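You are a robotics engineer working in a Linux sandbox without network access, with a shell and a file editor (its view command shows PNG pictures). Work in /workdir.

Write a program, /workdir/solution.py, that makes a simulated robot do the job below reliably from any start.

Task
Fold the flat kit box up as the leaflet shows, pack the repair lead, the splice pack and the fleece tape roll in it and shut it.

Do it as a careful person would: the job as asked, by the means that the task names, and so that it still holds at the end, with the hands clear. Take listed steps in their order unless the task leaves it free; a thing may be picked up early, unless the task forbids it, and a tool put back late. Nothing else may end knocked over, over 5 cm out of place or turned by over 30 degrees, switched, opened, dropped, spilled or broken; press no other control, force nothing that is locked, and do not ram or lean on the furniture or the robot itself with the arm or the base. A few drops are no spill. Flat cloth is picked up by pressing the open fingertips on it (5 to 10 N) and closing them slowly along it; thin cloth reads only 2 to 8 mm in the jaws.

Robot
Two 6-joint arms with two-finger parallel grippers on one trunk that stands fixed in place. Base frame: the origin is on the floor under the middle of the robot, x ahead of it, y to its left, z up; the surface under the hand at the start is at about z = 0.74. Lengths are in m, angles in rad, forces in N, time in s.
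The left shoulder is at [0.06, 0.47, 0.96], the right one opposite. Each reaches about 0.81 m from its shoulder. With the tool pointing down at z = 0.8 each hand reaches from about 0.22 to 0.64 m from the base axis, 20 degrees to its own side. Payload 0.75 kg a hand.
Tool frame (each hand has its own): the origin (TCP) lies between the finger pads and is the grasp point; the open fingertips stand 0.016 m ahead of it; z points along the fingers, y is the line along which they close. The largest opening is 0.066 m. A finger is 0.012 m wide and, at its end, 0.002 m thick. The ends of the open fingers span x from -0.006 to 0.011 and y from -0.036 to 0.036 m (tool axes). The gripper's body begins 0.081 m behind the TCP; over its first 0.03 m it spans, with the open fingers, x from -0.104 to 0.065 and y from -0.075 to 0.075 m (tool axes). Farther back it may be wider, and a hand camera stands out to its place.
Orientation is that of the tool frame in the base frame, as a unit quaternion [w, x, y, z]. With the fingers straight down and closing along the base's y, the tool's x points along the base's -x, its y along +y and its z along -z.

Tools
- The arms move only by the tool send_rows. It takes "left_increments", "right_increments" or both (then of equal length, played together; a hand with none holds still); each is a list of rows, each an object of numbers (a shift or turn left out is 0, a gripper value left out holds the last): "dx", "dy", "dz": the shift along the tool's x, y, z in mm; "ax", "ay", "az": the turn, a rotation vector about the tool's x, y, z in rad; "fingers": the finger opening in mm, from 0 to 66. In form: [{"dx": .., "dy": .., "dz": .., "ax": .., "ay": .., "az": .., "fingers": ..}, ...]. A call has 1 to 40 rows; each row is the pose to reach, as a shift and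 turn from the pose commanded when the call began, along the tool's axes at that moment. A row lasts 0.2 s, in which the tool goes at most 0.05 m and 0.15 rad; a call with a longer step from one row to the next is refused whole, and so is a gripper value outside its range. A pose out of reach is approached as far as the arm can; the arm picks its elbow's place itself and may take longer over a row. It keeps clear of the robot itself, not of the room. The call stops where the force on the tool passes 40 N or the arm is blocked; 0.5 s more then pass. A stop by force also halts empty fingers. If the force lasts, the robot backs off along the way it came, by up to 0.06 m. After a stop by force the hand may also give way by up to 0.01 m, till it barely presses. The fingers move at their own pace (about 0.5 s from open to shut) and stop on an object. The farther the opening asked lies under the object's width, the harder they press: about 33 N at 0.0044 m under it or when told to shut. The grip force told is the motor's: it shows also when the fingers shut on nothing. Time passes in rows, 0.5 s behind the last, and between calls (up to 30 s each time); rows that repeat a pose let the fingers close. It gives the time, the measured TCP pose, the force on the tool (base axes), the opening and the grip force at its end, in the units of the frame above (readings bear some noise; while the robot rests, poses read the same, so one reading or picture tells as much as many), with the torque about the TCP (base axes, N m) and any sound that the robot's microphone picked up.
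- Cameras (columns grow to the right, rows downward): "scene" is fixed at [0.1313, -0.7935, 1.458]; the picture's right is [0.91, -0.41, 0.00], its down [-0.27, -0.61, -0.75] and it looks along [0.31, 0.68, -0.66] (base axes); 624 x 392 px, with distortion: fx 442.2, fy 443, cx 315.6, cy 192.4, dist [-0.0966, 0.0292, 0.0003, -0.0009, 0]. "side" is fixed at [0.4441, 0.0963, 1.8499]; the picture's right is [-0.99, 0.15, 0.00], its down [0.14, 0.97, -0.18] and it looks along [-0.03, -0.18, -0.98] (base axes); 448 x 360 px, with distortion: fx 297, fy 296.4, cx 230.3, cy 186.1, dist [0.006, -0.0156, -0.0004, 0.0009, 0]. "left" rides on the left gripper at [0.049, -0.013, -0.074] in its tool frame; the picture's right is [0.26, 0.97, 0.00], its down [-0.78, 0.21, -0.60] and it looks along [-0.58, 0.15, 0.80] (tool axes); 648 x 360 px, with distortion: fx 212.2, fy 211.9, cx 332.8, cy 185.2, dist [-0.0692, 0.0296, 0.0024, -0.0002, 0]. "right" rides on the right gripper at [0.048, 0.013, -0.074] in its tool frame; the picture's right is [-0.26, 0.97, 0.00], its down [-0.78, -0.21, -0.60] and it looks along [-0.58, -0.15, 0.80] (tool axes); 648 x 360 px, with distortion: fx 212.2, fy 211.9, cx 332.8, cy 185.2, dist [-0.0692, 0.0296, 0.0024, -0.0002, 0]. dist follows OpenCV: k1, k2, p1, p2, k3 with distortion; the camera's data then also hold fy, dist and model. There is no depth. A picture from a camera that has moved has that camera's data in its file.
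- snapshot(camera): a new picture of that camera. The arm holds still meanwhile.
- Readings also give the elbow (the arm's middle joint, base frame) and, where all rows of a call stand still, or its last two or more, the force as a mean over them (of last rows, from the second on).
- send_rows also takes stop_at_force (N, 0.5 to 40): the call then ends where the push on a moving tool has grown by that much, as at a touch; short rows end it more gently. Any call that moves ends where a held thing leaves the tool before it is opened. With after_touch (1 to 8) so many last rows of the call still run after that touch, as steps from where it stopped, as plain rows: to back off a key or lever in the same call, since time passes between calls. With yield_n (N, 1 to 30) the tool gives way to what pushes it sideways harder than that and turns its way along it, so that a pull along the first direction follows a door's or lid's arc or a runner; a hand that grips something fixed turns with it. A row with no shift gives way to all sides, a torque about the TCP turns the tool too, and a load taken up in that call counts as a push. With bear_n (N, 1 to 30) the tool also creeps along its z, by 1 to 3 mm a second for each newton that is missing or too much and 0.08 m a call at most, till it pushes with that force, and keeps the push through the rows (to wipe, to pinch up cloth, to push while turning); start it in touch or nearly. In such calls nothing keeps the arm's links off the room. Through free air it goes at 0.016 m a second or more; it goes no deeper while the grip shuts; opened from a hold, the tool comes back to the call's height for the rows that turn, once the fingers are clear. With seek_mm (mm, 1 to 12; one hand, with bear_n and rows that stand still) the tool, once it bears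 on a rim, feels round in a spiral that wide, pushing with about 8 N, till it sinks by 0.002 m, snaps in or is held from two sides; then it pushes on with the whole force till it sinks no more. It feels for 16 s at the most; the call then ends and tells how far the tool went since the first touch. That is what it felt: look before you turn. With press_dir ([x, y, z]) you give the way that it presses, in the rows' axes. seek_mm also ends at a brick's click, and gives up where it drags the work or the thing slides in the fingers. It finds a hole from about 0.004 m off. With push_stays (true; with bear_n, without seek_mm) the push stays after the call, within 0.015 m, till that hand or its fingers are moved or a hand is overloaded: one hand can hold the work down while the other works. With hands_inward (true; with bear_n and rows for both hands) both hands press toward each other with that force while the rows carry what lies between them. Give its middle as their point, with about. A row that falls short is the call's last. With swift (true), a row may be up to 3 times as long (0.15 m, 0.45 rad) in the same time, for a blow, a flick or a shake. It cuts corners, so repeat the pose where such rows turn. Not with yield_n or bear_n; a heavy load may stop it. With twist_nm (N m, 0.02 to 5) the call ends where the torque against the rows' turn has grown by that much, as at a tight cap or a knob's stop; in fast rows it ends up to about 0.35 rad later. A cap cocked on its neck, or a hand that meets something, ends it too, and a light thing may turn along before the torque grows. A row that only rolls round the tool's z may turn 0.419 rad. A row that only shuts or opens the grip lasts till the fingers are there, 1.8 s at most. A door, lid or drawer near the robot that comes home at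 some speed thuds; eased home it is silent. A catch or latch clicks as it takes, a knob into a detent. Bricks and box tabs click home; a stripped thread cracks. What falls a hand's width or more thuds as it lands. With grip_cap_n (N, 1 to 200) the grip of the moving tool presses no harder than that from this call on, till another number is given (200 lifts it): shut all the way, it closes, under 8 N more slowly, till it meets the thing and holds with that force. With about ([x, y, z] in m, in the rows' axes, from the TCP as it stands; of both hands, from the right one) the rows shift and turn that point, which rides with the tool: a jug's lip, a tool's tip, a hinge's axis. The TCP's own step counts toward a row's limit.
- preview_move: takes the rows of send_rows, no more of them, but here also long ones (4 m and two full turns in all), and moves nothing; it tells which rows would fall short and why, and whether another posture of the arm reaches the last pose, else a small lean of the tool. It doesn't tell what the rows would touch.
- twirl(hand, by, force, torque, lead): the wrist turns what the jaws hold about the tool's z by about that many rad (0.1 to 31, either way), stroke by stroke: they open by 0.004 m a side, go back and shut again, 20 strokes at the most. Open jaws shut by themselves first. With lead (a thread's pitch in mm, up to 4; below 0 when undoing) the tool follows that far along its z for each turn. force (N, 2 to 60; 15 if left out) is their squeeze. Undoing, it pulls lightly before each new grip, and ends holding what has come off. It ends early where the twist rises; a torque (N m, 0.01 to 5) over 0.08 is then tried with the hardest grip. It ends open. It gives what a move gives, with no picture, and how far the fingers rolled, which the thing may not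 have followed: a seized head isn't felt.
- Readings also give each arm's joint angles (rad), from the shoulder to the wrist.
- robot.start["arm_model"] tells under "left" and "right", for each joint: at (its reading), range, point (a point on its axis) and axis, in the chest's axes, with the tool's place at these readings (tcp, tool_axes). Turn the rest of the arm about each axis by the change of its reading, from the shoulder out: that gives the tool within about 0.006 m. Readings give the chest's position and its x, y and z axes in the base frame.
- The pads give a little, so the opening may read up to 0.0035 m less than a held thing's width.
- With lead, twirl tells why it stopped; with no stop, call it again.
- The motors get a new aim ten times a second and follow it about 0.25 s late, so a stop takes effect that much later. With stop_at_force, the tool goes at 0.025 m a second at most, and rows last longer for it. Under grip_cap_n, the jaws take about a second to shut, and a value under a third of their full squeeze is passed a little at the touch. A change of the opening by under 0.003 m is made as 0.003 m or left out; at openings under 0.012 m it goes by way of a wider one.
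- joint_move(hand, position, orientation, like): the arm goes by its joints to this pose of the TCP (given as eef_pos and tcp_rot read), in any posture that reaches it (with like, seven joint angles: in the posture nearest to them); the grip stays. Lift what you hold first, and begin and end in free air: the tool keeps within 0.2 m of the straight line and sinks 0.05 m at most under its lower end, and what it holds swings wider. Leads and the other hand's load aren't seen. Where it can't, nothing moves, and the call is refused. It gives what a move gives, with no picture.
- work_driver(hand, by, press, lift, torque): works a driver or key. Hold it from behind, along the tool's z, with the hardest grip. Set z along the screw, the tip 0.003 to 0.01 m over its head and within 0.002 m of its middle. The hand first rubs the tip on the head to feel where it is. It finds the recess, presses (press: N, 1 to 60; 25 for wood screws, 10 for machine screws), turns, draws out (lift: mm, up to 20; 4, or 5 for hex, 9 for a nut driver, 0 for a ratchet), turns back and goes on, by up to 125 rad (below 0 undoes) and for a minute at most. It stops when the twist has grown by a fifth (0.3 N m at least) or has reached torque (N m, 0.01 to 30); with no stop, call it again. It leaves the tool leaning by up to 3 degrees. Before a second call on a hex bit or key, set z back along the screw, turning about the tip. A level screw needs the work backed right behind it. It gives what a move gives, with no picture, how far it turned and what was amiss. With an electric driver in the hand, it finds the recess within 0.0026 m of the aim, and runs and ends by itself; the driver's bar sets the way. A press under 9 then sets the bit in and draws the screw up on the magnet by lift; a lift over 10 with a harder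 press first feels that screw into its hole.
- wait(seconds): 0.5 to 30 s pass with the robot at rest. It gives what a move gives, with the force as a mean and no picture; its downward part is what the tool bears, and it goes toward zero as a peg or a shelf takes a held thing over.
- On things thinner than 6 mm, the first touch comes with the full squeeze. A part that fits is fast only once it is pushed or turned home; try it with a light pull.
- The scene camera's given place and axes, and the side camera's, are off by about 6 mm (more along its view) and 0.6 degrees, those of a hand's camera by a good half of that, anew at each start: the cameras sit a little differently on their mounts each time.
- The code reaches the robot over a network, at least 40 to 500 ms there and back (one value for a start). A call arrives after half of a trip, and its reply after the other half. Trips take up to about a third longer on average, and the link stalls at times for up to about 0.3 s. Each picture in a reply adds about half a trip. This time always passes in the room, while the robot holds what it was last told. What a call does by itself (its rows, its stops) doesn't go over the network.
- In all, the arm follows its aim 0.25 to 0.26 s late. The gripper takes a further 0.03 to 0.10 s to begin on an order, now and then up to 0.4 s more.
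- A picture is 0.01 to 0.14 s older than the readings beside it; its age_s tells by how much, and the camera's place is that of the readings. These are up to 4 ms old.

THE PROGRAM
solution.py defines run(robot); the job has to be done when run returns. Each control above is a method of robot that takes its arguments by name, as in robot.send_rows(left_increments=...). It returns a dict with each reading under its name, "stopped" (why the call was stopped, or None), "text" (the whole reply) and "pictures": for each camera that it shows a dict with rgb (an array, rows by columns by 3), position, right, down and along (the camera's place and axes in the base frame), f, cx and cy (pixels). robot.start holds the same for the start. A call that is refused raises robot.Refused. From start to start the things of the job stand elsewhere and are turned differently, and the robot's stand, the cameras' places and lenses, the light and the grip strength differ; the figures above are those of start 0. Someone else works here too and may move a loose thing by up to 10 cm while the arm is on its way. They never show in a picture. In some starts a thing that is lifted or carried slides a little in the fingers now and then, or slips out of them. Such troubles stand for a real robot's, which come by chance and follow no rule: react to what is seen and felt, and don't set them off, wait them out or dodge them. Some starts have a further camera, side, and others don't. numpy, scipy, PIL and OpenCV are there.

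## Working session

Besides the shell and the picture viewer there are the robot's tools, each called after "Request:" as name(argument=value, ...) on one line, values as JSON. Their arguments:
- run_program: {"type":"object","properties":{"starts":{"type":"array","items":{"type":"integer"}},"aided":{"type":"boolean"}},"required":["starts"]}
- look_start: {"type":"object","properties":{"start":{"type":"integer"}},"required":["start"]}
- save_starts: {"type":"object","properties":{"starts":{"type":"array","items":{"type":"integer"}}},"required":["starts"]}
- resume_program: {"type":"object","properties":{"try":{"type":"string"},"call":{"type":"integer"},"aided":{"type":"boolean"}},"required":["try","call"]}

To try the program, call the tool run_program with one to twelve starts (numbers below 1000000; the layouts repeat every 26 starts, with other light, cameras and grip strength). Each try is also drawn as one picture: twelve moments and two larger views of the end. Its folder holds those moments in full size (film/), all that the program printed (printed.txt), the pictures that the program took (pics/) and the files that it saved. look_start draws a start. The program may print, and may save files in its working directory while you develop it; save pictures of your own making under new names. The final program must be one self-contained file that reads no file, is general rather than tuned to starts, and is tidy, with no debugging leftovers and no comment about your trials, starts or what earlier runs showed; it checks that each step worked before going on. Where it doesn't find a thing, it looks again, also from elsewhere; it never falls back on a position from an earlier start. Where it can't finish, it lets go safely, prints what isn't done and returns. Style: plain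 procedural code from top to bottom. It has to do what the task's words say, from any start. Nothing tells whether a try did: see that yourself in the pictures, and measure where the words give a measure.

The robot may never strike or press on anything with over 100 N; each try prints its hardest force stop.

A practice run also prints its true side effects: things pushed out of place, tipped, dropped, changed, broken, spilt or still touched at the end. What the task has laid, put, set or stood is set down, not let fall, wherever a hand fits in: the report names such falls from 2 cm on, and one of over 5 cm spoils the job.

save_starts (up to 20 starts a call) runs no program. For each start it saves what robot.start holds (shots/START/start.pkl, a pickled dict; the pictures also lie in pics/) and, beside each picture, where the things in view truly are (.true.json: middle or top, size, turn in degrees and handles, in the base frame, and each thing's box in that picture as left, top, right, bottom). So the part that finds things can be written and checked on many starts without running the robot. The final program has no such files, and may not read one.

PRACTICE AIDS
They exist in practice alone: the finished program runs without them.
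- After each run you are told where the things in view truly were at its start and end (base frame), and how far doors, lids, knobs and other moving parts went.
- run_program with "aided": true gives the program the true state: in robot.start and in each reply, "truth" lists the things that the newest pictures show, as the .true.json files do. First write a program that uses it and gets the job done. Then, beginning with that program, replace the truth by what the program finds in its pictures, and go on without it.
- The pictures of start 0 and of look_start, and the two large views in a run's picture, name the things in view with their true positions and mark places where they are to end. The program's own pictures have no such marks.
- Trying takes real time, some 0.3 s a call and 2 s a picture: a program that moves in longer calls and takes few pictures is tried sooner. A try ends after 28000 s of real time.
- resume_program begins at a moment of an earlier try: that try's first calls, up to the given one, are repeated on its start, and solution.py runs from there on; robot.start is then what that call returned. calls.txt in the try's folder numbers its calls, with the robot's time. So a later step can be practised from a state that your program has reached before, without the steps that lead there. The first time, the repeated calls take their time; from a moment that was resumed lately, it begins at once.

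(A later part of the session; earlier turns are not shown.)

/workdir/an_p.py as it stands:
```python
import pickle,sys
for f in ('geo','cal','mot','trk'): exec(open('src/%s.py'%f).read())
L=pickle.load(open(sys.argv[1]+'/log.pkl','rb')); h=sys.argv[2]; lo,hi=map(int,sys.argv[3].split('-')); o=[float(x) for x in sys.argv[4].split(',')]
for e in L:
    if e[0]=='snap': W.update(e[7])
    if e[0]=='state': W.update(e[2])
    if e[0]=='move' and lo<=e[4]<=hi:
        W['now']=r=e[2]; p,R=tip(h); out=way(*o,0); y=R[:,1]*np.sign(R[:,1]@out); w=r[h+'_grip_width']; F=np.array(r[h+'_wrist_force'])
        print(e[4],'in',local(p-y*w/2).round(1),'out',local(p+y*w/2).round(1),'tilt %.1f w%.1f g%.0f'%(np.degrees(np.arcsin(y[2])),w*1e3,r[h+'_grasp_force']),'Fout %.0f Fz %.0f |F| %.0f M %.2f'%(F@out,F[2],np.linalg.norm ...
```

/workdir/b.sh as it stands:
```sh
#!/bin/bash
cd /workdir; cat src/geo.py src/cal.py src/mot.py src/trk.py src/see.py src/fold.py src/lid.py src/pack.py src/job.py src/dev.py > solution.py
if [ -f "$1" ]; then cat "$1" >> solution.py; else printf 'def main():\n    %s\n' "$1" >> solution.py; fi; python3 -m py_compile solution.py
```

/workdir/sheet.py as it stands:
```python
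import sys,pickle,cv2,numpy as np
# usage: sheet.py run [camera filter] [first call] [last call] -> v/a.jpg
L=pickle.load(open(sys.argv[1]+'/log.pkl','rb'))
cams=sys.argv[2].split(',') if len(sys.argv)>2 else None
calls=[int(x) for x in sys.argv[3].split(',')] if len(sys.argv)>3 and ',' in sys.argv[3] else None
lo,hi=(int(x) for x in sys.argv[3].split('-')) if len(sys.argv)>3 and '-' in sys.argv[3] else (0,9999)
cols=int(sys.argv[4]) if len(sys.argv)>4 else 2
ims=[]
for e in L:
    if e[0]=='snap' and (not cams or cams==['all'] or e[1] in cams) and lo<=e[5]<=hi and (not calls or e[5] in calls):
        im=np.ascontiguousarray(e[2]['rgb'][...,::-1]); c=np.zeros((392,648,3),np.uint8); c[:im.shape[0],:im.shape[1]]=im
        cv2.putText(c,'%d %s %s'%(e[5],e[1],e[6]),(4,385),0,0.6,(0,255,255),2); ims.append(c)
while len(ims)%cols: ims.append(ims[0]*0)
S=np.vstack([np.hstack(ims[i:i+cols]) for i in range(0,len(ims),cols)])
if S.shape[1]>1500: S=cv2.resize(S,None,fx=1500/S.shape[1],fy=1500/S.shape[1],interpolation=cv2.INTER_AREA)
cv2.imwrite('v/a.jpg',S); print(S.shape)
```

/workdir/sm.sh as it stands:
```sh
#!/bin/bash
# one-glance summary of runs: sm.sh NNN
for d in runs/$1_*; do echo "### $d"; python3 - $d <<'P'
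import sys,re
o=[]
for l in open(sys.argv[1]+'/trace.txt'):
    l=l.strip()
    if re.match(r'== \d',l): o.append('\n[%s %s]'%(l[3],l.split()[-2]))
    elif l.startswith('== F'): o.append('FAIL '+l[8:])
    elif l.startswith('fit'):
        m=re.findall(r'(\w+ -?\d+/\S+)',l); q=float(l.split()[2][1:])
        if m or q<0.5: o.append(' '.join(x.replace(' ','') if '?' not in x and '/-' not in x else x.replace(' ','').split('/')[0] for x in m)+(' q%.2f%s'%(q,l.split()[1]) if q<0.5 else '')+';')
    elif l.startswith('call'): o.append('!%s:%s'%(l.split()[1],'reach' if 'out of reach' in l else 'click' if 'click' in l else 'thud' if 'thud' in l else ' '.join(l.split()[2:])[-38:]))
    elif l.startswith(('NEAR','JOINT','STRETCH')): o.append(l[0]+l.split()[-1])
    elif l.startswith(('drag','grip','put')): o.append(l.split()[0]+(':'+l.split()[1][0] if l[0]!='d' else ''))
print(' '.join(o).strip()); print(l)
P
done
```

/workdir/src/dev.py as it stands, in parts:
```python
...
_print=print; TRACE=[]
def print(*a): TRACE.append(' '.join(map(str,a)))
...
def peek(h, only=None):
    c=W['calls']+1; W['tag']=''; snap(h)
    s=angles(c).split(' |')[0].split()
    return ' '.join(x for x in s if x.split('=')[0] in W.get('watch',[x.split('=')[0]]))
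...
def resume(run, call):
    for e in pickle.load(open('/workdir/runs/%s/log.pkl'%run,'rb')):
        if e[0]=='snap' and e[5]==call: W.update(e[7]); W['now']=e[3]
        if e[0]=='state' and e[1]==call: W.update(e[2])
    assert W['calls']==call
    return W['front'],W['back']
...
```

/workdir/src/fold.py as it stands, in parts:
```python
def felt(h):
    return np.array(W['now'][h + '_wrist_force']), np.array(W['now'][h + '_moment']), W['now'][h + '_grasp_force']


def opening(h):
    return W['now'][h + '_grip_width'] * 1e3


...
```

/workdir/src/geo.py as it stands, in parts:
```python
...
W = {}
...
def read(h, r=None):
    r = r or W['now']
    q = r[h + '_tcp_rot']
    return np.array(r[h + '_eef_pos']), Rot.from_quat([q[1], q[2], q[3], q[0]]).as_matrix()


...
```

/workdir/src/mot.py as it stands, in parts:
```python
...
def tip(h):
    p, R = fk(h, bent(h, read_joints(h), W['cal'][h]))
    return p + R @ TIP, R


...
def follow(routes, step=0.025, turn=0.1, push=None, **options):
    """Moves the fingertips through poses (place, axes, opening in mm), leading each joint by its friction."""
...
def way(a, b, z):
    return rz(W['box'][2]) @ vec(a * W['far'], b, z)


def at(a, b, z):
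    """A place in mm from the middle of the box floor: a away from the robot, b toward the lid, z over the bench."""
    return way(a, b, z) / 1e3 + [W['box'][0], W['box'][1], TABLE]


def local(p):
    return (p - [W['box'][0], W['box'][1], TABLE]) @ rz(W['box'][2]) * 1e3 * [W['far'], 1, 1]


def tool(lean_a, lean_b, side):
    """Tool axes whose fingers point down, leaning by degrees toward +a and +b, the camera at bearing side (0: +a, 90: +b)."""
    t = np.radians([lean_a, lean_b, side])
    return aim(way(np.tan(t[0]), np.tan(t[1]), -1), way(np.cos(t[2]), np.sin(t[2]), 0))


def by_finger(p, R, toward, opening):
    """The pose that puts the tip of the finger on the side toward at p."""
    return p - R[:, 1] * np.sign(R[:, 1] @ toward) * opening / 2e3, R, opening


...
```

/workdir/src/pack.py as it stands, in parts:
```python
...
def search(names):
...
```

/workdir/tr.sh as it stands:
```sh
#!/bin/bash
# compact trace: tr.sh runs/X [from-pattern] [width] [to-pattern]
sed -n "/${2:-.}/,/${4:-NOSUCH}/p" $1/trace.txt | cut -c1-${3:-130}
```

```bash
cd /workdir; ./sm.sh 056
```

```text
### runs/056_start10
[0 #0] 
[1 #16] grip:s put:s 
[2 #63] !88:d in row 1 (right hand): force at 40 N nesi10; !125: in row 12 (right hand): force at 40 N nesi11; !163: in row 12 (right hand): force at 40 N nesi17; nesi79; S231 J231 S235 J235 fasi23; fasi77/76; 
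[3 #263] nesi78 fasi75/72 nefrea77/78 fafrea83/85; nesi81 fasi77 nebaea81/83 fabaea80/81; 
[4 #328] !417:click 
[5 #426] newi21; newi93/93; fawi21; N536 N537 fawi97/96; fl21/23; fl64/66; 
[6 #593] ba38; 
[7 #631] grip:r put:r grip:s put:s grip:f put:f  q0.41#697;  q0.41#697; 
[8 #699] ba37;
== True Fbe=102 Flw=96 Fs=89 Nbe=103 Nlw=93 bw=19 flap=65 fw=90 in=98 lid=73 top=82 |400 -45 741 0 t0
### runs/056_start17
[0 #0] 
[1 #16] grip:f put:f J81 drag 
[2 #85] nesi17; J126 nesi80; N148 S167 S171 J171 fasi20; N190 fasi80/79; 
[3 #199] nesi79 fasi79/77 nefrea82/81 fafrea86/84; nesi82 fasi84 nebaea78/84 fabaea78/84; 
[4 #264] !339:click 
[5 #348] newi23/23; newi95/95; fawi19; N457 N458 fawi100/99; fl23/23; fl65/62; 
[6 #514] ba37; 
[7 #552] grip:r put:r  q0.47#573; grip:s put:s  q0.46#611; grip:f grip:f put:f 
[8 #643] ba35;
== True Fbe=89 Flw=98 Fs=90 Nbe=89 Nlw=95 bw=88 flap=85 fw=90 in=97 lid=94 top=82 |400 8 741 -180 t0
### runs/056_start21
[0 #0] 
[1 #16] drag 
[2 #56] !71:d in row 11 (left hand): force at 40 N nesi4; !90:ed in row 7 (left hand): force at 40 N nesi6; !109:ed in row 9 (left hand): force at 40 N nesi5; !140:d in row 12 (left hand): force at 40 N nesi8; nesi21; N203 nesi81/81; N219 S238 J238 S242 J242 fasi22; N261 fasi83/82; 
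[3 #270] nesi80 fasi76/74 nefrea83/82 fafrea86/84; nesi82 fasi83 nebaea77/83 fabaea80/87; 
[4 #335] !412:click 
[5 #421] newi18; N471 newi97/95; fawi22; N530 fawi95/94; fl21/24; fl61/60; 
[6 #584] ba37; 
[7 #622] grip:r put:r grip:s put:s  q0.49#665; grip:f put:f 
[8 #689] ba36;
== True Fbe=89 Flw=94 Fs=90 Nbe=89 Nlw=95 bw=88 flap=85 fw=90 in=98 lid=94 top=81 |400 11 741 -179 t0
### runs/056_start3
[0 #0] 
[1 #16] grip:r put:r grip:f put:f 
[2 #81] !95:d in row 12 (left hand): force at 40 N nesi6; !112:d in row 12 (left hand): force at 40 N nesi12; !140:ed in row 6 (left hand): force at 40 N nesi16; N173 N174 nesi83/82; S209 J209 S213 fasi21; fasi80/80; 
[3 #241] nesi79 fasi76/76 nefrea87/86 fafrea86/84; nesi83 fasi81 nebaea81/87 fabaea78/85; 
[4 #306]  q0.43#414;  q0.43#414; FAIL  Fbe=85 Ffe=85 Nbe=87 Nfe=86 Ns=83 fw=53 in=69 top=42 |405 39 741 -180 t0
== False Fbe=85 Ffe=85 Nbe=87 Nfe=86 Ns=83 fw=53 in=69 top=42 |405 39 741 -180 t0
```

```bash
cd /workdir && ./tr.sh runs/056_start10 '== 6' 170 | sed -E 's/ (F|N)(fe|s|lw)=[0-9]+//g; s/ (fw|in|top)=[0-9]+//g; s/ flap=6.//' | grep -v -E 'spot|grip|put|^fit' | head -16; ./tr.sh runs/056_start17 '== 6' 170 '== 7' | sed -E 's/ (F|N)(fe|s|lw)=[0-9]+//g; s/ (fw|in|top)=[0-9]+//g; s/ flap=6.//' | grep -v -E 'spot|grip|put|^fit'; python3 sheet.py runs/056_start10 all 612-630 3
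```

```text
== 6 raise the back wall and the lid #593 t822
  front #613 w8.4 g34 F8
under #616 l[ -0. 303.  24.][-11.   3.   6.] w50 r[   1. -102.   16.][11.  7. -9.] w8 |405 -63 766 1 t1
lid #619 l[  2. 236. 159.][-2.  2. -9.] w50 r[ -0. -99.  13.][-10. -10.   3.] w8 lid=30 |403 -60 746 1 
lid #621 l[  4.  77. 208.][-10.  11.   2.] w50 r[ -1. -98.  12.][-8. -7.  4.] w8 lid=84 |403 -60 744 1 
lid #624 l[  0. 379. 131.][-4. -2. -8.] w50 r[ -0. -98.  12.][-3. -4.  5.] w8 Fbe=82 Nbe=83 lid=42 |403 -60 741 1 t0
== True lid=41 |400 1 741 0 t0
== 7 pack the three things #631 t890
== True Fbe=81 Nbe=83 bw=9 lid=41 |400 1 741 0 t0
== 8 shut the lid #699 t989
  front #708 w8.1 g33 F16
60 #712 l[  4.  28. 191.][-9. 12.  3.] w49 r[ -3. -99.   9.][-5. -5.  5.] w8 Fbe=143 Nbe=149 lid=85 |400 -1 741 0 t
stop #714 l[  3.  26. 190.][-7.  8.  3.] w49 r[  -0. -103.   43.][0. 1. 4.] w0 Fbe=147 Nbe=152 lid=86 |400 5 741 1 
lid 38 #716 l[  3.  14. 172.][-12.  11.   1.] w49 Fbe=155 Nbe=160 lid=95 |400 5 741 1 t0
lid 44 #718 l[  3.   7. 158.][-11.  10.   3.] w49 Fbe=160 Nbe=164 lid=101 |400 4 741 1 t0
lid 50 #720 l[  3.   0. 143.][-12.  11.   3.] w49 Fbe=163 Nbe=167 lid=107 |400 4 741 1 t0
== 6 raise the back wall and the lid #514 t810
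  front #534 w8.2 g34 F13
under #537 r[ -2. 306.  22.][-10.   4.   6.] w50 l[  -0. -104.   14.][ 8.  4. -8.] w8 |402 60 765 179 
lid #540 r[ -1. 238. 156.][-2.  3. -8.] w50 l[  1. -97.  14.][-9. -9.  1.] w8 lid=14 |402 53 748 179 t2
lid #542 r[ -1.  75. 204.][-10.   9.   3.] w50 l[  1. -97.  14.][-7. -8.  1.] w8 lid=11 |402 53 746 179
lid #545 r[  1. 380. 132.][ 0. -2. -8.] w50 l[  1. -98.  12.][-4. -4.  2.] w8 Fbe=85 |402 53 742 179 t0
== True |399 -2 741 179 t0
== 7 pack the three things #552 t880
(605, 1500, 3)
```

View /workdir/v/a.jpg

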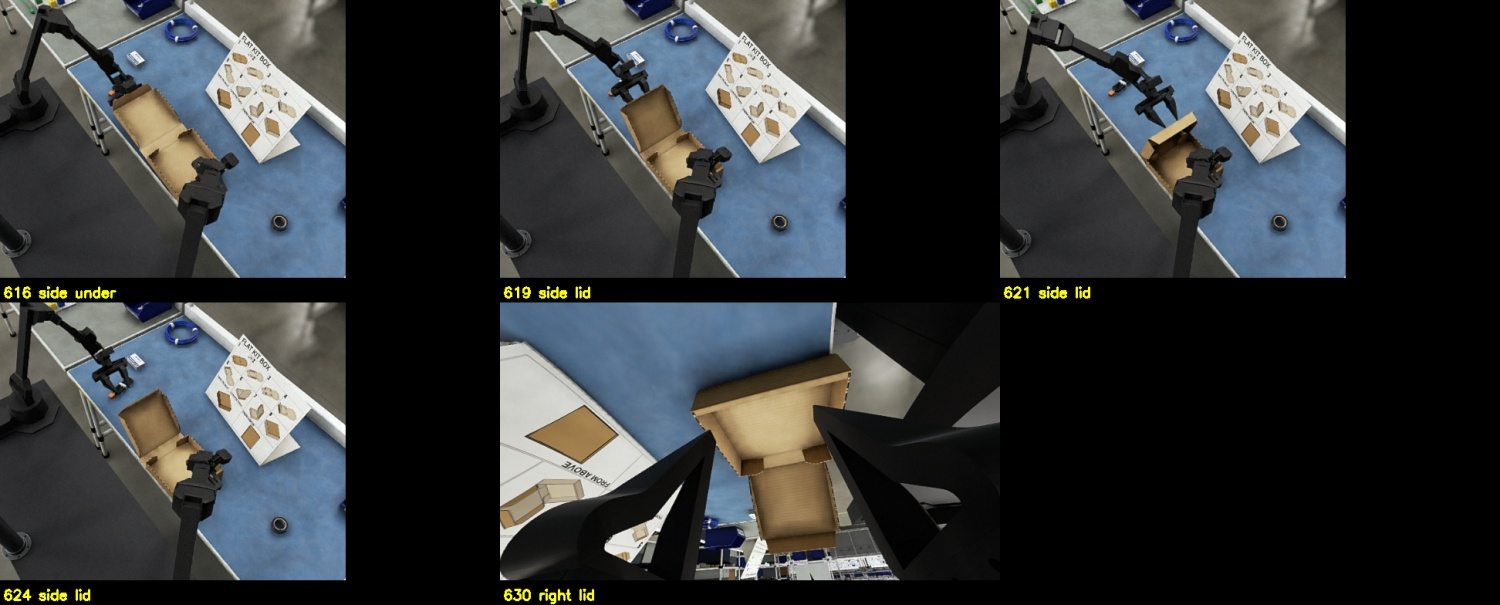

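```bash
cd /workdir && f(){ ./tr.sh runs/$1 '== 4' 150 '== [TF]' | sed -E 's/ (F|N)(be|lw)=[0-9]+//g; s/ (bw|lid)=-?[0-9]+//g; s/ g[0-9]+ F[0-9]+//; s/^ +//' | grep -v -E '^fit|wall'; }; f 056_start3 | head -28; echo; f 056_start21 | sed -n '4,40p'
```

```text
tilt Ffe=83 Fs=80 Nfe=85 Ns=78 #318 w1.0
under Ffe=83 Fs=80 Nfe=85 Ns=78 #320 w0.4
down Ffe=83 Fs=80 Nfe=85 Ns=90 fw=11 in=5 top=6 #322 w0.6
raise Ffe=83 Fs=80 Nfe=85 Ns=90 fw=15 in=7 top=8 #324 w0.6
raise Ffe=83 Fs=80 Nfe=85 Ns=90 fw=24 in=8 top=9 #326 w0.6
raise Ffe=83 Fs=80 Nfe=86 Ns=90 fw=34 in=8 top=9 #328 w0.6
raise Ffe=83 Fs=80 Nfe=87 Ns=90 fw=45 in=8 top=9 #330 w0.6
raise Ffe=83 Fs=80 Nfe=88 Ns=90 fw=56 in=8 top=9 #332 w0.6
raise Ffe=84 Fs=79 Nfe=88 Ns=90 fw=68 in=7 top=8 #334 w0.6
raise Ffe=86 Fs=79 Nfe=89 Ns=90 fw=75 in=5 top=6 #336 w0.8
raise Ffe=88 Fs=79 Nfe=89 Ns=90 fw=83 in=5 top=6 #338 w0.8
roll 15 48 Ffe=91 Fs=79 Nfe=90 Ns=90 fw=90 in=6 top=8 #340 w47.2
roll 30 48 Ffe=92 Fs=79 Nfe=98 Ns=90 fw=91 in=9 top=12 #342 w47.2
roll 45 46 Ffe=95 Fs=79 Nfe=109 Ns=90 fw=91 in=11 top=24 #344 w47.2
roll 60 45 Ffe=99 Fs=80 Nfe=115 Ns=90 fw=92 in=11 top=44 #346 w46.8
roll 75 44 Ffe=99 Fs=82 Nfe=115 Ns=90 fw=92 in=23 top=52 #348 w43.2
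roll 90 45 Ffe=99 Fs=83 Nfe=109 Ns=90 fw=91 in=41 top=53 #350 w43.6
roll 105 44 Ffe=95 Fs=85 Nfe=96 Ns=90 fw=91 in=57 top=56 #352 w44.0
roll 120 43 Ffe=94 Fs=87 Nfe=90 Ns=90 fw=90 in=63 top=65 #354 w41.2
roll 135 38 Ffe=90 Fs=88 Nfe=90 Ns=90 fw=88 in=72 top=75 #356 w33.8
roll 150 31 Ffe=91 Fs=88 Nfe=90 Ns=90 fw=89 in=76 top=77 #359 w28.0
close 28 Ffe=90 Fs=88 Nfe=90 Ns=91 fw=88 in=76 top=74 #363 w28.4
close 22 Ffe=90 Fs=88 Nfe=90 Ns=92 fw=88 in=84 top=75 #366 w22.6
close 16 Ffe=90 Fs=88 Nfe=90 Ns=92 fw=89 in=99 top=72 #369 w14.8
close 10 Ffe=90 Fs=88 Nfe=90 Ns=92 fw=90 in=108 top=70 #372 w10.8
close 0 Ffe=90 Fs=88 Nfe=90 Ns=92 fw=90 in=110 top=70 #374 w8.4
lean 4 Ffe=90 Fs=88 Nfe=90 Ns=92 fw=90 in=114 top=66 #376 w8.8
lean 8 Ffe=90 Fs=88 Nfe=90 Ns=92 fw=90 in=116 top=64 #378 w9.8

raise Ffe=84 Fs=83 Nfe=82 Ns=90 fw=12 in=6 top=7 #353 w0.0
raise Ffe=84 Fs=83 Nfe=82 Ns=90 fw=17 in=10 top=12 #355 w0.0
raise Ffe=84 Fs=83 Nfe=83 Ns=89 fw=27 in=11 top=13 #357 w0.0
raise Ffe=84 Fs=83 Nfe=86 Ns=89 fw=38 in=11 top=12 #359 w0.0
raise Ffe=84 Fs=83 Nfe=87 Ns=90 fw=51 in=8 top=10 #361 w0.0
raise Ffe=85 Fs=82 Nfe=88 Ns=90 fw=64 in=8 top=9 #363 w0.0
raise Ffe=86 Fs=82 Nfe=89 Ns=90 fw=74 in=6 top=7 #365 w0.0
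raise Ffe=88 Fs=82 Nfe=89 Ns=90 fw=81 in=6 top=7 #367 w0.0
roll 15 48 Ffe=90 Fs=82 Nfe=90 Ns=90 fw=90 in=4 top=5 #369 w47.2
roll 30 48 Ffe=91 Fs=82 Nfe=91 Ns=90 fw=91 in=8 top=11 #371 w46.8
roll 45 46 Ffe=97 Fs=82 Nfe=108 Ns=90 fw=91 in=11 top=22 #373 w46.8
roll 60 45 Ffe=97 Fs=82 Nfe=109 Ns=90 fw=91 in=11 top=46 #375 w46.8
roll 75 44 Ffe=99 Fs=83 Nfe=113 Ns=90 fw=92 in=14 top=56 #377 w43.2
roll 90 45 Ffe=99 Fs=84 Nfe=109 Ns=90 fw=91 in=34 top=57 #379 w43.2
roll 105 44 Ffe=95 Fs=86 Nfe=93 Ns=90 fw=91 in=54 top=61 #381 w43.4
roll 120 43 Ffe=93 Fs=88 Nfe=90 Ns=90 fw=90 in=54 top=76 #383 w40.8
roll 135 38 Ffe=90 Fs=89 Nfe=90 Ns=90 fw=88 in=53 top=88 #385 w37.0
roll 150 31 Ffe=90 Fs=90 Nfe=90 Ns=90 fw=88 in=58 top=95 #387 w28.0
close 28 Ffe=90 Fs=90 Nfe=90 Ns=90 fw=90 in=58 top=97 #391 w26.8
close 22 Ffe=90 Fs=90 Nfe=90 Ns=90 fw=89 in=62 top=97 #393 w23.2
close 16 Ffe=90 Fs=90 Nfe=90 Ns=90 fw=89 in=70 top=91 #395 w21.0
close 10 Ffe=90 Fs=89 Nfe=90 Ns=90 fw=89 in=81 top=84 #397 w18.4
close 0 Ffe=90 Fs=89 Nfe=90 Ns=90 fw=89 in=82 top=83 #399 w18.2
lean 4 Ffe=90 Fs=89 Nfe=90 Ns=90 fw=89 in=101 top=72 #401 w12.8
lean 8 Ffe=90 Fs=89 Nfe=90 Ns=90 fw=90 in=110 top=70 #403 w9.8
lean 12 Ffe=90 Fs=89 Nfe=90 Ns=90 fw=90 in=108 top=68 #405 w12.0
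lean 6 Ffe=90 Fs=89 Nfe=90 Ns=90 fw=90 in=108 top=70 #407 w10.0
lean 2 Ffe=90 Fs=88 Nfe=90 Ns=90 fw=90 in=109 top=71 #409 w8.4
lean -2 Ffe=90 Fs=89 Nfe=90 Ns=90 fw=90 in=105 top=76 #411 w8.4
call 412 heard: click, click
lean -6 Ffe=90 Fs=89 Nfe=90 Ns=90 fw=90 in=100 top=80 #413 w9.0
resync [  0. -14.   0.   0.   0.  11.] #417 w29.8
== True Ffe=90 Nfe=90 Ns=90 fw=90 in=99 top=80 |399 41 742 178 t0
```

```bash
cd /workdir && f(){ ./tr.sh runs/$1 '== 4' 150 '== [TF]' | sed -E 's/ (F|N)(be|lw|fe)=[0-9]+//g; s/ (bw|lid)=-?[0-9]+//g; s/ g[0-9]+ F[0-9]+//; s/^ +//' | grep -E '^(lean|close 0|call)' | sed -E 's/ (Fs|Ns|fw)=[0-9]+//g; s/ #[0-9]+//' | tr '\n' '|'; echo; }; f 056_start3; f 056_start10; f 056_start17; f 053_start0;  python3 an_p.py runs/056_start3 left 371-395 0,1 | cut -c1-120; python3 sheet.py runs/056_start3 all 372,378,386,392 2
```

```text
close 0 in=110 top=70 w8.4|lean 4 in=114 top=66 w8.8|lean 8 in=116 top=64 w9.8|lean 12 in=116 top=60 w11.8|lean 6 in=113 top=66 w9.0|lean 2 in=112 top=68 w8.4|lean -2 in=111 top=69 w8.4|lean -6 in=110 top=70 w8.8|lean -10 in=109 top=71 w9.8|lean 4 in=118 top=62 w8.6|lean 8 in=119 top=60 w9.6|lean 12 in=119 top=57 w11.8|lean 6 in=117 top=63 w9.0|lean 2 in=114 top=66 w8.4|lean -2 in=113 top=67 w8.4|lean -6 in=112 top=68 w8.8|lean -10 in=111 top=69 w10.0|
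close 0 in=61 top=97 w18.7|lean 4 in=63 top=96 w17.8|lean 8 in=64 top=95 w17.4|lean 12 in=65 top=95 w17.2|lean 6 in=65 top=95 w16.9|lean 2 in=65 top=95 w17.4|lean -2 in=68 top=92 w18.0|lean -6 in=72 top=88 w18.7|lean -10 in=74 top=87 w20.2|lean 4 in=109 top=71 w9.0|lean 8 in=110 top=70 w9.9|lean 12 in=109 top=70 w11.4|lean 6 in=102 top=79 w9.2|call 417 heard: click, click|lean 2 in=100 top=80 w8.6|
close 0 in=93 top=76 w15.8|lean 4 in=108 top=70 w9.9|lean 8 in=109 top=70 w10.1|lean 12 in=109 top=70 w12.0|lean 6 in=104 top=76 w8.8|lean 2 in=100 top=80 w8.4|call 339 heard: click, click|lean -2 in=100 top=80 w8.4|
close 0 in=80 top=84 w18.9|lean 4 in=100 top=72 w13.3|lean 8 in=110 top=70 w10.2|lean 12 in=108 top=68 w12.4|lean 6 in=108 top=70 w10.2|lean 2 in=109 top=70 w9.3|lean -2 in=106 top=74 w8.4|call 458 heard: click, click|lean -6 in=101 top=80 w9.0|
371 in [  6.2 -92.6  19. ] out [  6.1 -81.8  19.2] tilt 1.0 w10.8 g3 Fout 11 Fz 0 |F| 15 M -0.15
373 in [  5.9 -91.7  19.5] out [  5.8 -83.3  19.6] tilt 1.0 w8.4 g33 Fout 6 Fz 0 |F| 9 M -0.08
375 in [  5.5 -91.7  19.8] out [  5.3 -82.9  20.5] tilt 4.6 w8.8 g34 Fout 9 Fz 0 |F| 15 M -0.65
377 in [  5.4 -92.5  18.4] out [  5.2 -82.8  19.9] tilt 8.6 w9.8 g33 Fout 10 Fz 0 |F| 16 M -1.28
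379 in [  5.  -92.8  18.6] out [  4.7 -81.3  21.2] tilt 12.7 w11.8 g33 Fout 10 Fz 0 |F| 15 M -1.24
381 in [  6.3 -92.5  19.1] out [  6.1 -83.6  20.2] tilt 7.1 w9.0 g33 Fout -15 Fz 17 |F| 26 M -0.29
383 in [  6.6 -92.2  18.6] out [  6.4 -83.8  19.1] tilt 3.2 w8.4 g33 Fout -15 Fz 15 |F| 25 M -0.05
385 in [  6.5 -92.5  18.4] out [  6.3 -84.1  18.3] tilt -0.7 w8.4 g33 Fout -15 Fz 14 |F| 24 M 0.29
387 in [  6.8 -93.1  18.5] out [  6.7 -84.3  17.8] tilt -4.4 w8.8 g33 Fout -15 Fz 13 |F| 23 M 0.53
389 in [  8.2 -91.9  19.1] out [  8.  -82.2  17.6] tilt -8.4 w9.8 g33 Fout -15 Fz 13 |F| 22 M 1.14
391 in [  5.  -92.5  17.7] out [  4.8 -83.9  18.4] tilt 4.8 w8.6 g33 Fout 10 Fz -1 |F| 17 M -0.68
393 in [  4.3 -92.7  17.2] out [  4.  -83.2  18.7] tilt 8.5 w9.6 g33 Fout 11 Fz -0 |F| 17 M -1.36
395 in [  3.5 -94.   16.9] out [  3.2 -82.5  19.5] tilt 12.5 w11.8 g33 Fout 11 Fz -0 |F| 18 M -1.31
(784, 1296, 3)
```

View /workdir/v/a.jpg

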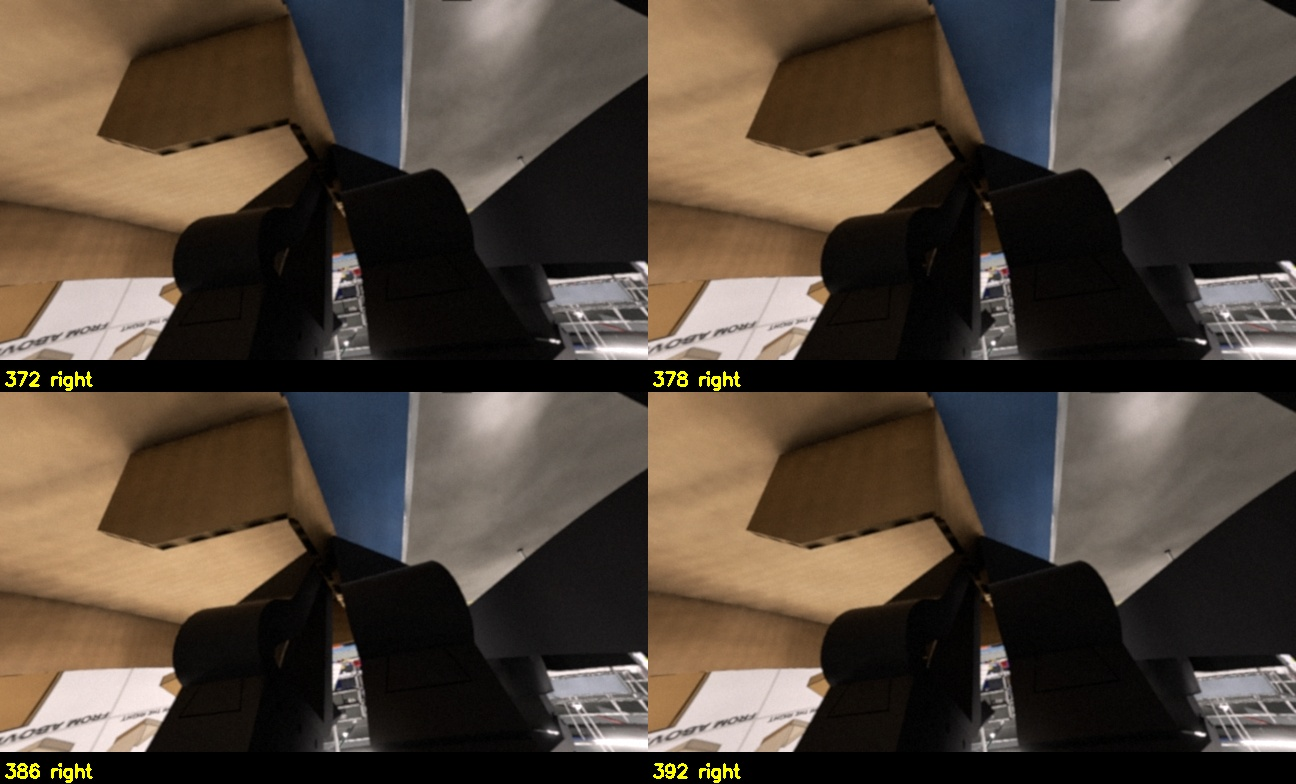

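```bash
cd /workdir && for r in 056_start3 056_start10 056_start17 056_start21 053_start0; do ./tr.sh runs/$r '== 4' 190 '== [TF]' | grep -E '^  roll' | sed -E 's/.*roll ([0-9]+) .* in=([0-9]+).* top=([0-9]+).* (F[0-9]+)$/\1:\3+\2 \4/' | tr '\n' '|'; echo; done; python3 an_p.py runs/056_start3 left 337-360 0,1 | cut -c1-120; grep -h -E 'roll |stopped' runs/05[12]*/trace.txt 2>/dev/null | head -5
```

```text
15:8+6 F6|30:12+9 F16|45:24+11 F19|60:44+11 F22|75:52+23 F23|90:53+41 F18|105:56+57 F13|120:65+63 F13|135:75+72 F9|150:77+76 F11|
15:6+5 F6|30:10+8 F15|45:24+12 F18|60:43+12 F19|75:60+12 F16|90:75+11 F18|105:85+12 F20|120:84+16 F25|135:79+27 F31|150:75+35 F21|
15:10+4 F5|30:12+5 F14|45:19+9 F19|60:46+10 F20|75:52+12 F24|90:54+29 F34|105:59+38 F32|120:88+45 F12|135:97+46 F10|150:97+55 F18|
15:5+4 F5|30:11+8 F16|45:22+11 F18|60:46+11 F16|75:56+14 F23|90:57+34 F22|105:61+54 F16|120:76+54 F14|135:88+53 F9|150:95+58 F18|
15:6+5 F6|30:12+9 F18|45:25+11 F18|60:48+11 F20|75:58+16 F23|90:59+36 F23|105:66+48 F15|120:79+48 F16|135:92+47 F10|150:97+53 F13|
337 in [   1.4 -103.3   80.5] out [   1.4 -102.7   81. ] tilt 41.8 w0.8 g0 Fout -8 Fz 5 |F| 13 M 0.18
339 in [  -6.4 -126.8   44.8] out [ -6.4 -91.4  76.1] tilt 41.4 w47.2 g0 Fout -2 Fz 6 |F| 6 M 0.12
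341 in [  -0.5 -122.8   44.1] out [ -1.3 -87.4  75.3] tilt 41.5 w47.2 g0 Fout -11 Fz 7 |F| 16 M 0.25
343 in [  -0.8 -117.1   38.7] out [ -1.6 -81.8  70.1] tilt 41.6 w47.2 g0 Fout -13 Fz 10 |F| 19 M 0.26
345 in [  -0.5 -110.9   34.8] out [ -0.8 -75.   64.7] tilt 39.8 w46.8 g0 Fout -16 Fz 9 |F| 22 M 0.41
347 in [   1.9 -105.5   41.6] out [  2.  -66.9  60.9] tilt 26.6 w43.2 g0 Fout -17 Fz 12 |F| 23 M 0.26
349 in [   1.9 -100.6   43.9] out [  2.  -58.1  53.6] tilt 12.8 w43.6 g0 Fout -13 Fz 11 |F| 18 M 0.35
351 in [  0.2 -96.1  39.9] out [  0.2 -52.2  40.9] tilt 1.2 w44.0 g0 Fout -9 Fz 7 |F| 13 M 0.28
353 in [ -1.9 -95.7  35.6] out [ -2.1 -54.7  31. ] tilt -6.4 w41.2 g0 Fout -9 Fz 6 |F| 13 M 0.28
355 in [ -5.4 -97.6  25.1] out [ -5.6 -64.1  20.9] tilt -7.2 w33.8 g1 Fout 3 Fz 8 |F| 9 M -0.20
357 in [ -5.4 -98.4  22.9] out [ -5.6 -69.5  19.3] tilt -7.0 w29.2 g2 Fout -1 Fz 1 |F| 2 M 0.09
358 in [ -5.5 -97.6  23.4] out [ -5.5 -69.8  20.1] tilt -6.8 w28.0 g3 Fout -7 Fz -2 |F| 11 M 0.35
360 in [  5.3 -92.8  19.6] out [  5.1 -57.4  20.2] tilt 0.9 w35.4 g2 Fout 8 Fz -0 |F| 15 M -0.37
```

```bash
cd /workdir && grep -n 'roll 15' runs/056_start10/trace.txt | cut -c1-20,60-140; python3 an_p.py runs/056_start10 right 362-392 0,1 | cut -c1-120; grep 'roll 15' runs/056_start17/trace.txt | cut -c60-140;  python3 an_p.py runs/056_start17 left 301-320 0,1 | cut -c1-120; python3 - <<'E'
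import pickle
for r,c in (('056_start10',(360,392)),('056_start17',(296,320))):
  L=pickle.load(open('/workdir/runs/%s/log.pkl'%r,'rb'))
  print([(e[5],[(t['centre'][1],t['yaw']) for t in e[4] if t['name']=='flat kit box']) for e in L if e[0]=='snap' and c[0]<=e[5]<=c[1]])
E
```

```text
83:  roll 15 48 Fbe=90 in=5 top=6 #362 w47.3 g0 F6
92:  roll 150 31 Fbefw=91 in=35 top=75 #380 w33.9 g19 F21
363 in [   0.6 -124.2   45.2] out [  0.5 -89.   76.5] tilt 41.6 w47.1 g0 Fout -11 Fz 7 |F| 15 M 0.12
365 in [   1.1 -116.4   40.9] out [  1.1 -81.2  72.2] tilt 41.7 w47.1 g0 Fout -13 Fz 9 |F| 18 M 0.26
367 in [   1.4 -110.3   36.5] out [  1.3 -73.9  66.4] tilt 39.4 w47.1 g0 Fout -14 Fz 10 |F| 19 M 0.33
369 in [   1.  -106.8   41.9] out [  1.6 -67.5  61.2] tilt 26.2 w43.8 g0 Fout -13 Fz 7 |F| 16 M 0.17
371 in [   1.1 -106.2   43.9] out [  1.5 -63.5  53. ] tilt 12.0 w43.6 g0 Fout -14 Fz 9 |F| 18 M 0.34
373 in [   2.3 -101.8   47. ] out [  2.4 -58.5  47.4] tilt 0.5 w43.3 g0 Fout -13 Fz 12 |F| 20 M 0.43
375 in [  2.2 -98.3  50. ] out [  2.4 -59.   45.4] tilt -6.7 w39.6 g0 Fout -15 Fz 18 |F| 25 M 0.51
377 in [  2.9 -95.5  47.2] out [  2.6 -59.4  43.5] tilt -5.9 w36.3 g5 Fout 5 Fz 30 |F| 31 M -0.05
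379 in [  3.1 -95.4  46.1] out [  2.7 -61.7  42.8] tilt -5.6 w33.9 g19 Fout 5 Fz 20 |F| 21 M -0.28
381 in [  8.2 -94.9  24.9] out [  8.  -58.2  25.8] tilt 1.5 w36.7 g4 Fout 3 Fz 6 |F| 10 M -0.34
382 in [ 10.1 -93.7  23.8] out [  9.9 -65.5  24.5] tilt 1.4 w28.2 g5 Fout 6 Fz 2 |F| 13 M -0.33
384 in [ 10.8 -93.3  23.1] out [ 10.7 -72.6  23.5] tilt 1.1 w20.7 g8 Fout -3 Fz 2 |F| 3 M 0.30
385 in [ 10.3 -93.7  23.1] out [ 10.2 -73.2  23.6] tilt 1.4 w20.5 g8 Fout 9 Fz 1 |F| 17 M -0.38
387 in [  8.5 -95.1  22.8] out [  8.3 -75.5  23.3] tilt 1.5 w19.6 g20 Fout 10 Fz 0 |F| 17 M -0.05
389 in [  7.9 -95.2  23.8] out [  7.8 -76.5  24.3] tilt 1.5 w18.7 g33 Fout 10 Fz 0 |F| 16 M 0.20
391 in [  7.4 -95.8  23.3] out [  7.2 -77.1  23.8] tilt 1.4 w18.7 g32 Fout 9 Fz 0 |F| 15 M 0.25
in=4 top=10 #298 w48.1 g0 F5
 in=55 top=97 #317 w27.9 g1 F18
301 in [   0.  -118.9   37.9] out [  0.4 -85.7  66.9] tilt 41.2 w44.1 g0 Fout -15 Fz 9 |F| 19 M 0.35
303 in [   1.1 -111.2   33.8] out [  1.4 -76.9  61.5] tilt 39.0 w44.1 g0 Fout -16 Fz 8 |F| 20 M 0.35
305 in [   1.9 -113.2   39.7] out [  3.1 -74.   58.6] tilt 25.8 w43.5 g0 Fout -20 Fz 11 |F| 24 M 0.29
307 in [   5.3 -112.3   47.2] out [  5.5 -70.6  55.6] tilt 11.5 w42.6 g0 Fout -25 Fz 20 |F| 34 M 0.52
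309 in [   5.6 -106.    51.8] out [  6.1 -63.2  51.8] tilt -0.0 w42.8 g0 Fout -22 Fz 21 |F| 32 M 0.54
311 in [  -3.5 -101.5   35.8] out [ -3.5 -60.3  30. ] tilt -8.0 w41.6 g0 Fout -9 Fz 7 |F| 12 M 0.27
313 in [ -0.9 -94.8  25.9] out [ -1.1 -61.6  21.9] tilt -6.9 w33.4 g1 Fout 6 Fz 8 |F| 10 M -0.26
315 in [  0.7 -95.   22.8] out [  0.3 -67.1  19.4] tilt -6.9 w28.1 g2 Fout 7 Fz 1 |F| 8 M -0.19
316 in [ -3.5 -98.1  20.4] out [ -3.9 -70.4  17. ] tilt -7.1 w27.9 g1 Fout 14 Fz -3 |F| 18 M -0.21
318 in [  1.7 -95.   13.5] out [  1.3 -59.3  13.7] tilt 0.3 w35.7 g3 Fout 9 Fz -1 |F| 13 M -0.33
319 in [  3.1 -93.   13. ] out [  2.9 -65.4  13.4] tilt 0.9 w27.7 g4 Fout 11 Fz -3 |F| 15 M -0.35
[(360, [(-0.031, 2.0)]), (362, [(-0.031, 2.0)]), (364, [(-0.031, 2.0)]), (366, [(-0.031, 2.0)]), (368, [(-0.031, 2.0)]), (370, [(-0.031, 2.0)]), (372, [(-0.031, 2.0)]), (374, [(-0.031, 2.0)]), (376, [(-0.031, 2.0)]), (378, [(-0.031, 2.0)]), (380, [(-0.031, 2.0)]), (383, [(-0.029, 3.0)]), (386, [(-0.028, 3.0)]), (388, [(-0.03, 3.0)]), (390, [(-0.03, 2.0)]), (392, [(-0.03, 2.0)])]
[(296, [(0.032, 177.0)]), (298, [(0.033, 177.0)]), (300, [(0.033, 177.0)]), (302, [(0.033, 177.0)]), (304, [(0.032, 177.0)]), (306, [(0.03, 176.0)]), (308, [(0.028, 175.0)]), (310, [(0.028, 175.0)]), (312, [(0.029, 176.0)]), (314, [(0.03, 176.0)]), (317, [(0.036, 179.0)]), (320, [(0.032, 178.0)])]
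```

```bash
cd /workdir && cat > an_b.py <<'E'
# box's true drift in the believed box frame, with the holder's tip; usage: run step
import pickle,sys,re
for f in ('geo','cal','mot','trk'): exec(open('src/%s.py'%f).read())
run=sys.argv[1]; tr=open(run+'/trace.txt').read(); lo=int(re.search(r'== %s .* #(\d+)'%sys.argv[2],tr)[1]); n=int(sys.argv[3])
L=pickle.load(open(run+'/log.pkl','rb')); ref=None; out=[]
for e in L:
    if e[0]=='snap' and lo-3<=e[5]<=lo+n:
        W.update(e[7]); W['now']=e[3]; T=[t for t in e[4] if t['name']=='flat kit box']
        if not T: continue
        c=np.array(T[0]['centre']); yaw=T[0]['yaw']
        if ref is None: ref=(c,yaw)
        d=local(c)-local(ref[0]); out.append('%d:%.0f,%.0f,%d(%.0f)'%(e[5],d[0],d[1],(yaw-ref[1]+180)%360-180,local(tip(W['back'])[0])[1]))
print(' '.join(out))
E
for r in 056_start3 056_start10 056_start17 056_start21; do python3 an_b.py runs/$r 4 58; done; python3 sheet.py runs/056_start10 all 340,342,360,362 2
```

```text
304:0,0,0(151) 305:0,0,0(151) 306:0,0,0(150) 318:-3,-2,0(44) 320:-3,-1,0(44) 322:-5,4,0(49) 324:-1,8,-3(48) 326:0,8,-3(49) 328:0,8,-3(48) 330:0,8,-3(48) 332:0,8,-3(48) 334:0,8,-3(48) 336:0,8,-3(48) 338:0,8,-3(48) 340:0,7,-3(48) 342:0,7,-3(48) 344:0,7,-3(48) 346:1,8,-3(48) 348:1,9,-4(48) 350:1,9,-4(48) 352:1,9,-4(48) 354:1,9,-3(48) 356:1,8,-3(48) 359:2,8,-3(48) 363:4,11,-4(50)
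326:0,0,0(152) 327:0,0,0(152) 328:0,0,0(155) 340:-3,-0,0(47) 342:-2,1,1(48) 344:-4,2,0(50) 346:-0,6,2(49) 348:1,6,2(49) 350:1,6,2(50) 352:1,7,3(49) 354:2,7,3(49) 356:2,7,3(49) 358:2,7,3(49) 360:2,7,3(49) 362:2,7,3(49) 364:2,7,3(49) 366:2,7,3(49) 368:2,7,3(49) 370:2,7,3(49) 372:2,7,3(49) 374:2,7,3(49) 376:2,7,3(49) 378:2,7,3(49) 380:2,7,3(49) 383:4,9,4(49) 386:4,10,4(49)
262:0,0,0(148) 263:0,0,0(148) 264:0,0,0(150) 276:-3,2,1(47) 278:-3,3,0(48) 280:-3,6,0(52) 282:1,9,-2(51) 284:1,9,-2(51) 286:2,9,-2(51) 288:3,10,-3(50) 290:3,10,-3(50) 292:3,10,-3(50) 294:3,10,-3(50) 296:3,10,-3(50) 298:3,9,-3(50) 300:3,9,-3(50) 302:3,9,-3(49) 304:4,10,-3(49) 306:5,12,-4(50) 308:6,14,-5(50) 310:6,14,-5(50) 312:6,13,-4(50) 314:6,12,-4(50) 317:4,6,-1(49) 320:6,10,-2(50) 322:6,10,-2(50)
333:0,0,0(149) 334:0,0,0(149) 335:0,0,0(150) 347:-1,-3,0(41) 349:-0,-1,-1(41) 351:-4,6,-1(48) 353:-1,8,-3(47) 355:-1,8,-3(47) 357:-1,9,-3(46) 359:0,9,-3(46) 361:0,9,-3(46) 363:0,9,-3(46) 365:0,9,-3(46) 367:0,9,-3(47) 369:0,9,-3(46) 371:0,9,-3(46) 373:0,9,-3(46) 375:0,9,-3(46) 377:1,10,-4(46) 379:1,10,-4(46) 381:1,10,-4(46) 383:1,10,-4(46) 385:1,10,-4(46) 387:1,9,-4(45) 391:1,9,-4(45) 393:1,8,-3(46)
(784, 1296, 3)
```

```bash
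cd /workdir && for r in 056_start10 056_start17 053_start0; do ./tr.sh runs/$r '== 4' 190 '== [TF]' | grep -E '^  roll' | sed -E 's/.*roll ([0-9]+) .*Ffe=([0-9]+).* Fs=([0-9]+).* Nfe=([0-9]+).* fw=([0-9]+).* in=([0-9]+).* top=([0-9]+).* (F[0-9]+)$/\1:\7+\6 Fs\3 Fe\2 Ne\4/' | cut -c1-60| tr '\n' '|'; echo; done; grep -E '^  (side|ear|top)' runs/056_start10/trace.txt runs/056_start3/trace.txt -h | sed -E 's/ (fw|in|top|bw|lid|.lw)=-?[0-9]+//g; s/ w6.*//' | head -18
```

```text
15:6+5 Fs75 Fe91 Ne90|30:10+8 Fs75 Fe92 Ne90|45:24+12 Fs76 Fe96 Ne103|60:43+12 Fs76 Fe102 Ne107|75:60+12 Fs80 Fe108 Ne108|90:75+11 Fs86 Fe110 Ne108|105:85+12 Fs91 Fe110 Ne107|120:84+16 Fs92 Fe110 Ne107|135:79+27 Fs92 Fe108 Ne106|150:75+35 Fs92 Fe106 Ne105|
15:10+4 Fs81 Fe89 Ne90|30:12+5 Fs81 Fe91 Ne90|45:19+9 Fs81 Fe97 Ne109|60:46+10 Fs81 Fe98 Ne112|75:52+12 Fs82 Fe99 Ne117|90:54+29 Fs83 Fe99 Ne115|105:59+38 Fs85 Fe100 Ne108|120:88+45 Fs89 Fe89 Ne90|135:97+46 Fs90 Fe90 Ne90|150:97+55 Fs90 Fe90 Ne90|
15:6+5 Fs81 Fe91 Ne90|30:12+9 Fs81 Fe92 Ne93|45:25+11 Fs81 Fe95 Ne103|60:48+11 Fs81 Fe98 Ne109|75:58+16 Fs83 Fe99 Ne112|90:59+36 Fs84 Fe99 Ne106|105:66+48 Fs86 Fe95 Ne90|120:79+48 Fs88 Fe94 Ne90|135:92+47 Fs90 Fe92 Ne90|150:97+53 Fs90 Fe91 Ne91|
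  top Ns=134 #197
  top Fs=129 Nbe=-1 Ns=81 #255
  ear Fs=76 Nbe=-1 Nfe=78 Ns=79 #277
  ear Ffe=85 Fs=72 Nbe=-1 Nfe=78 Ns=79 #285
  ear Ffe=84 Fs=72 Nbe=83 Nfe=78 Ns=78 #303
  ear Fbe=81 Ffe=84 Fs=68 Nbe=83 Nfe=78 Ns=78 #311
  side Fbe=81 Ffe=84 Fs=92 Nbe=83 Nfe=78 Ns=78 #316
  side Fbe=81 Ffe=84 Fs=76 Nbe=83 Nfe=78 Ns=92 #322
  top Fbe=81 Fs=89 Nbe=82 Ns=91 #478
  top Fbe=81 Fs=89 Nbe=82 Ns=91 #538
  top Fbe=81 Fs=89 Nbe=82 Ns=90 flap=106 #585
  top Nbe=-4 Nfe=-4 Ns=137 #175
  top Fs=134 Ns=82 #233
  ear Fs=80 Nfe=86 Ns=78 #255
  ear Ffe=84 Fs=76 Nfe=86 Ns=78 #263
  ear Ffe=84 Fs=76 Nbe=87 Nfe=86 Ns=78 #281
  ear Fbe=85 Ffe=84 Fs=72 Nbe=87 Nfe=85 Ns=78 #289
  side Fbe=85 Ffe=84 Fs=92 Nbe=87 Nfe=85 Ns=78 #294
```

```bash
cd /workdir && cat > src/e32.py <<'E'
def main():
    h,L=resume('056_start3',374); W['watch']=['in','top','fw']
    def pose(z, width, lean=0):
        return by_finger(at(0, -97, z), tool(0, lean, 180), way(0, -1, 0), width)
    for lean,z in ((-4,9),(-8,9),(-12,9),(-16,9),(-20,9),(-20,0),(-24,0),(-10,0),(0,0),(0,-8),(-10,-8),(-18,-8)):
        follow({h: [(*pose(z, max(opening(h) - 3, 8), lean)[:2], 0)] * 3}, step=0.004)
        _print(lean,z,peek(L),'w%.1f'%opening(h),local(tip(h)[0]).round(0),felt(h)[0].round(0),W['clicks'])
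        if W['clicks']: break
E
./b.sh src/e32.py
```

```text
(no output)
```

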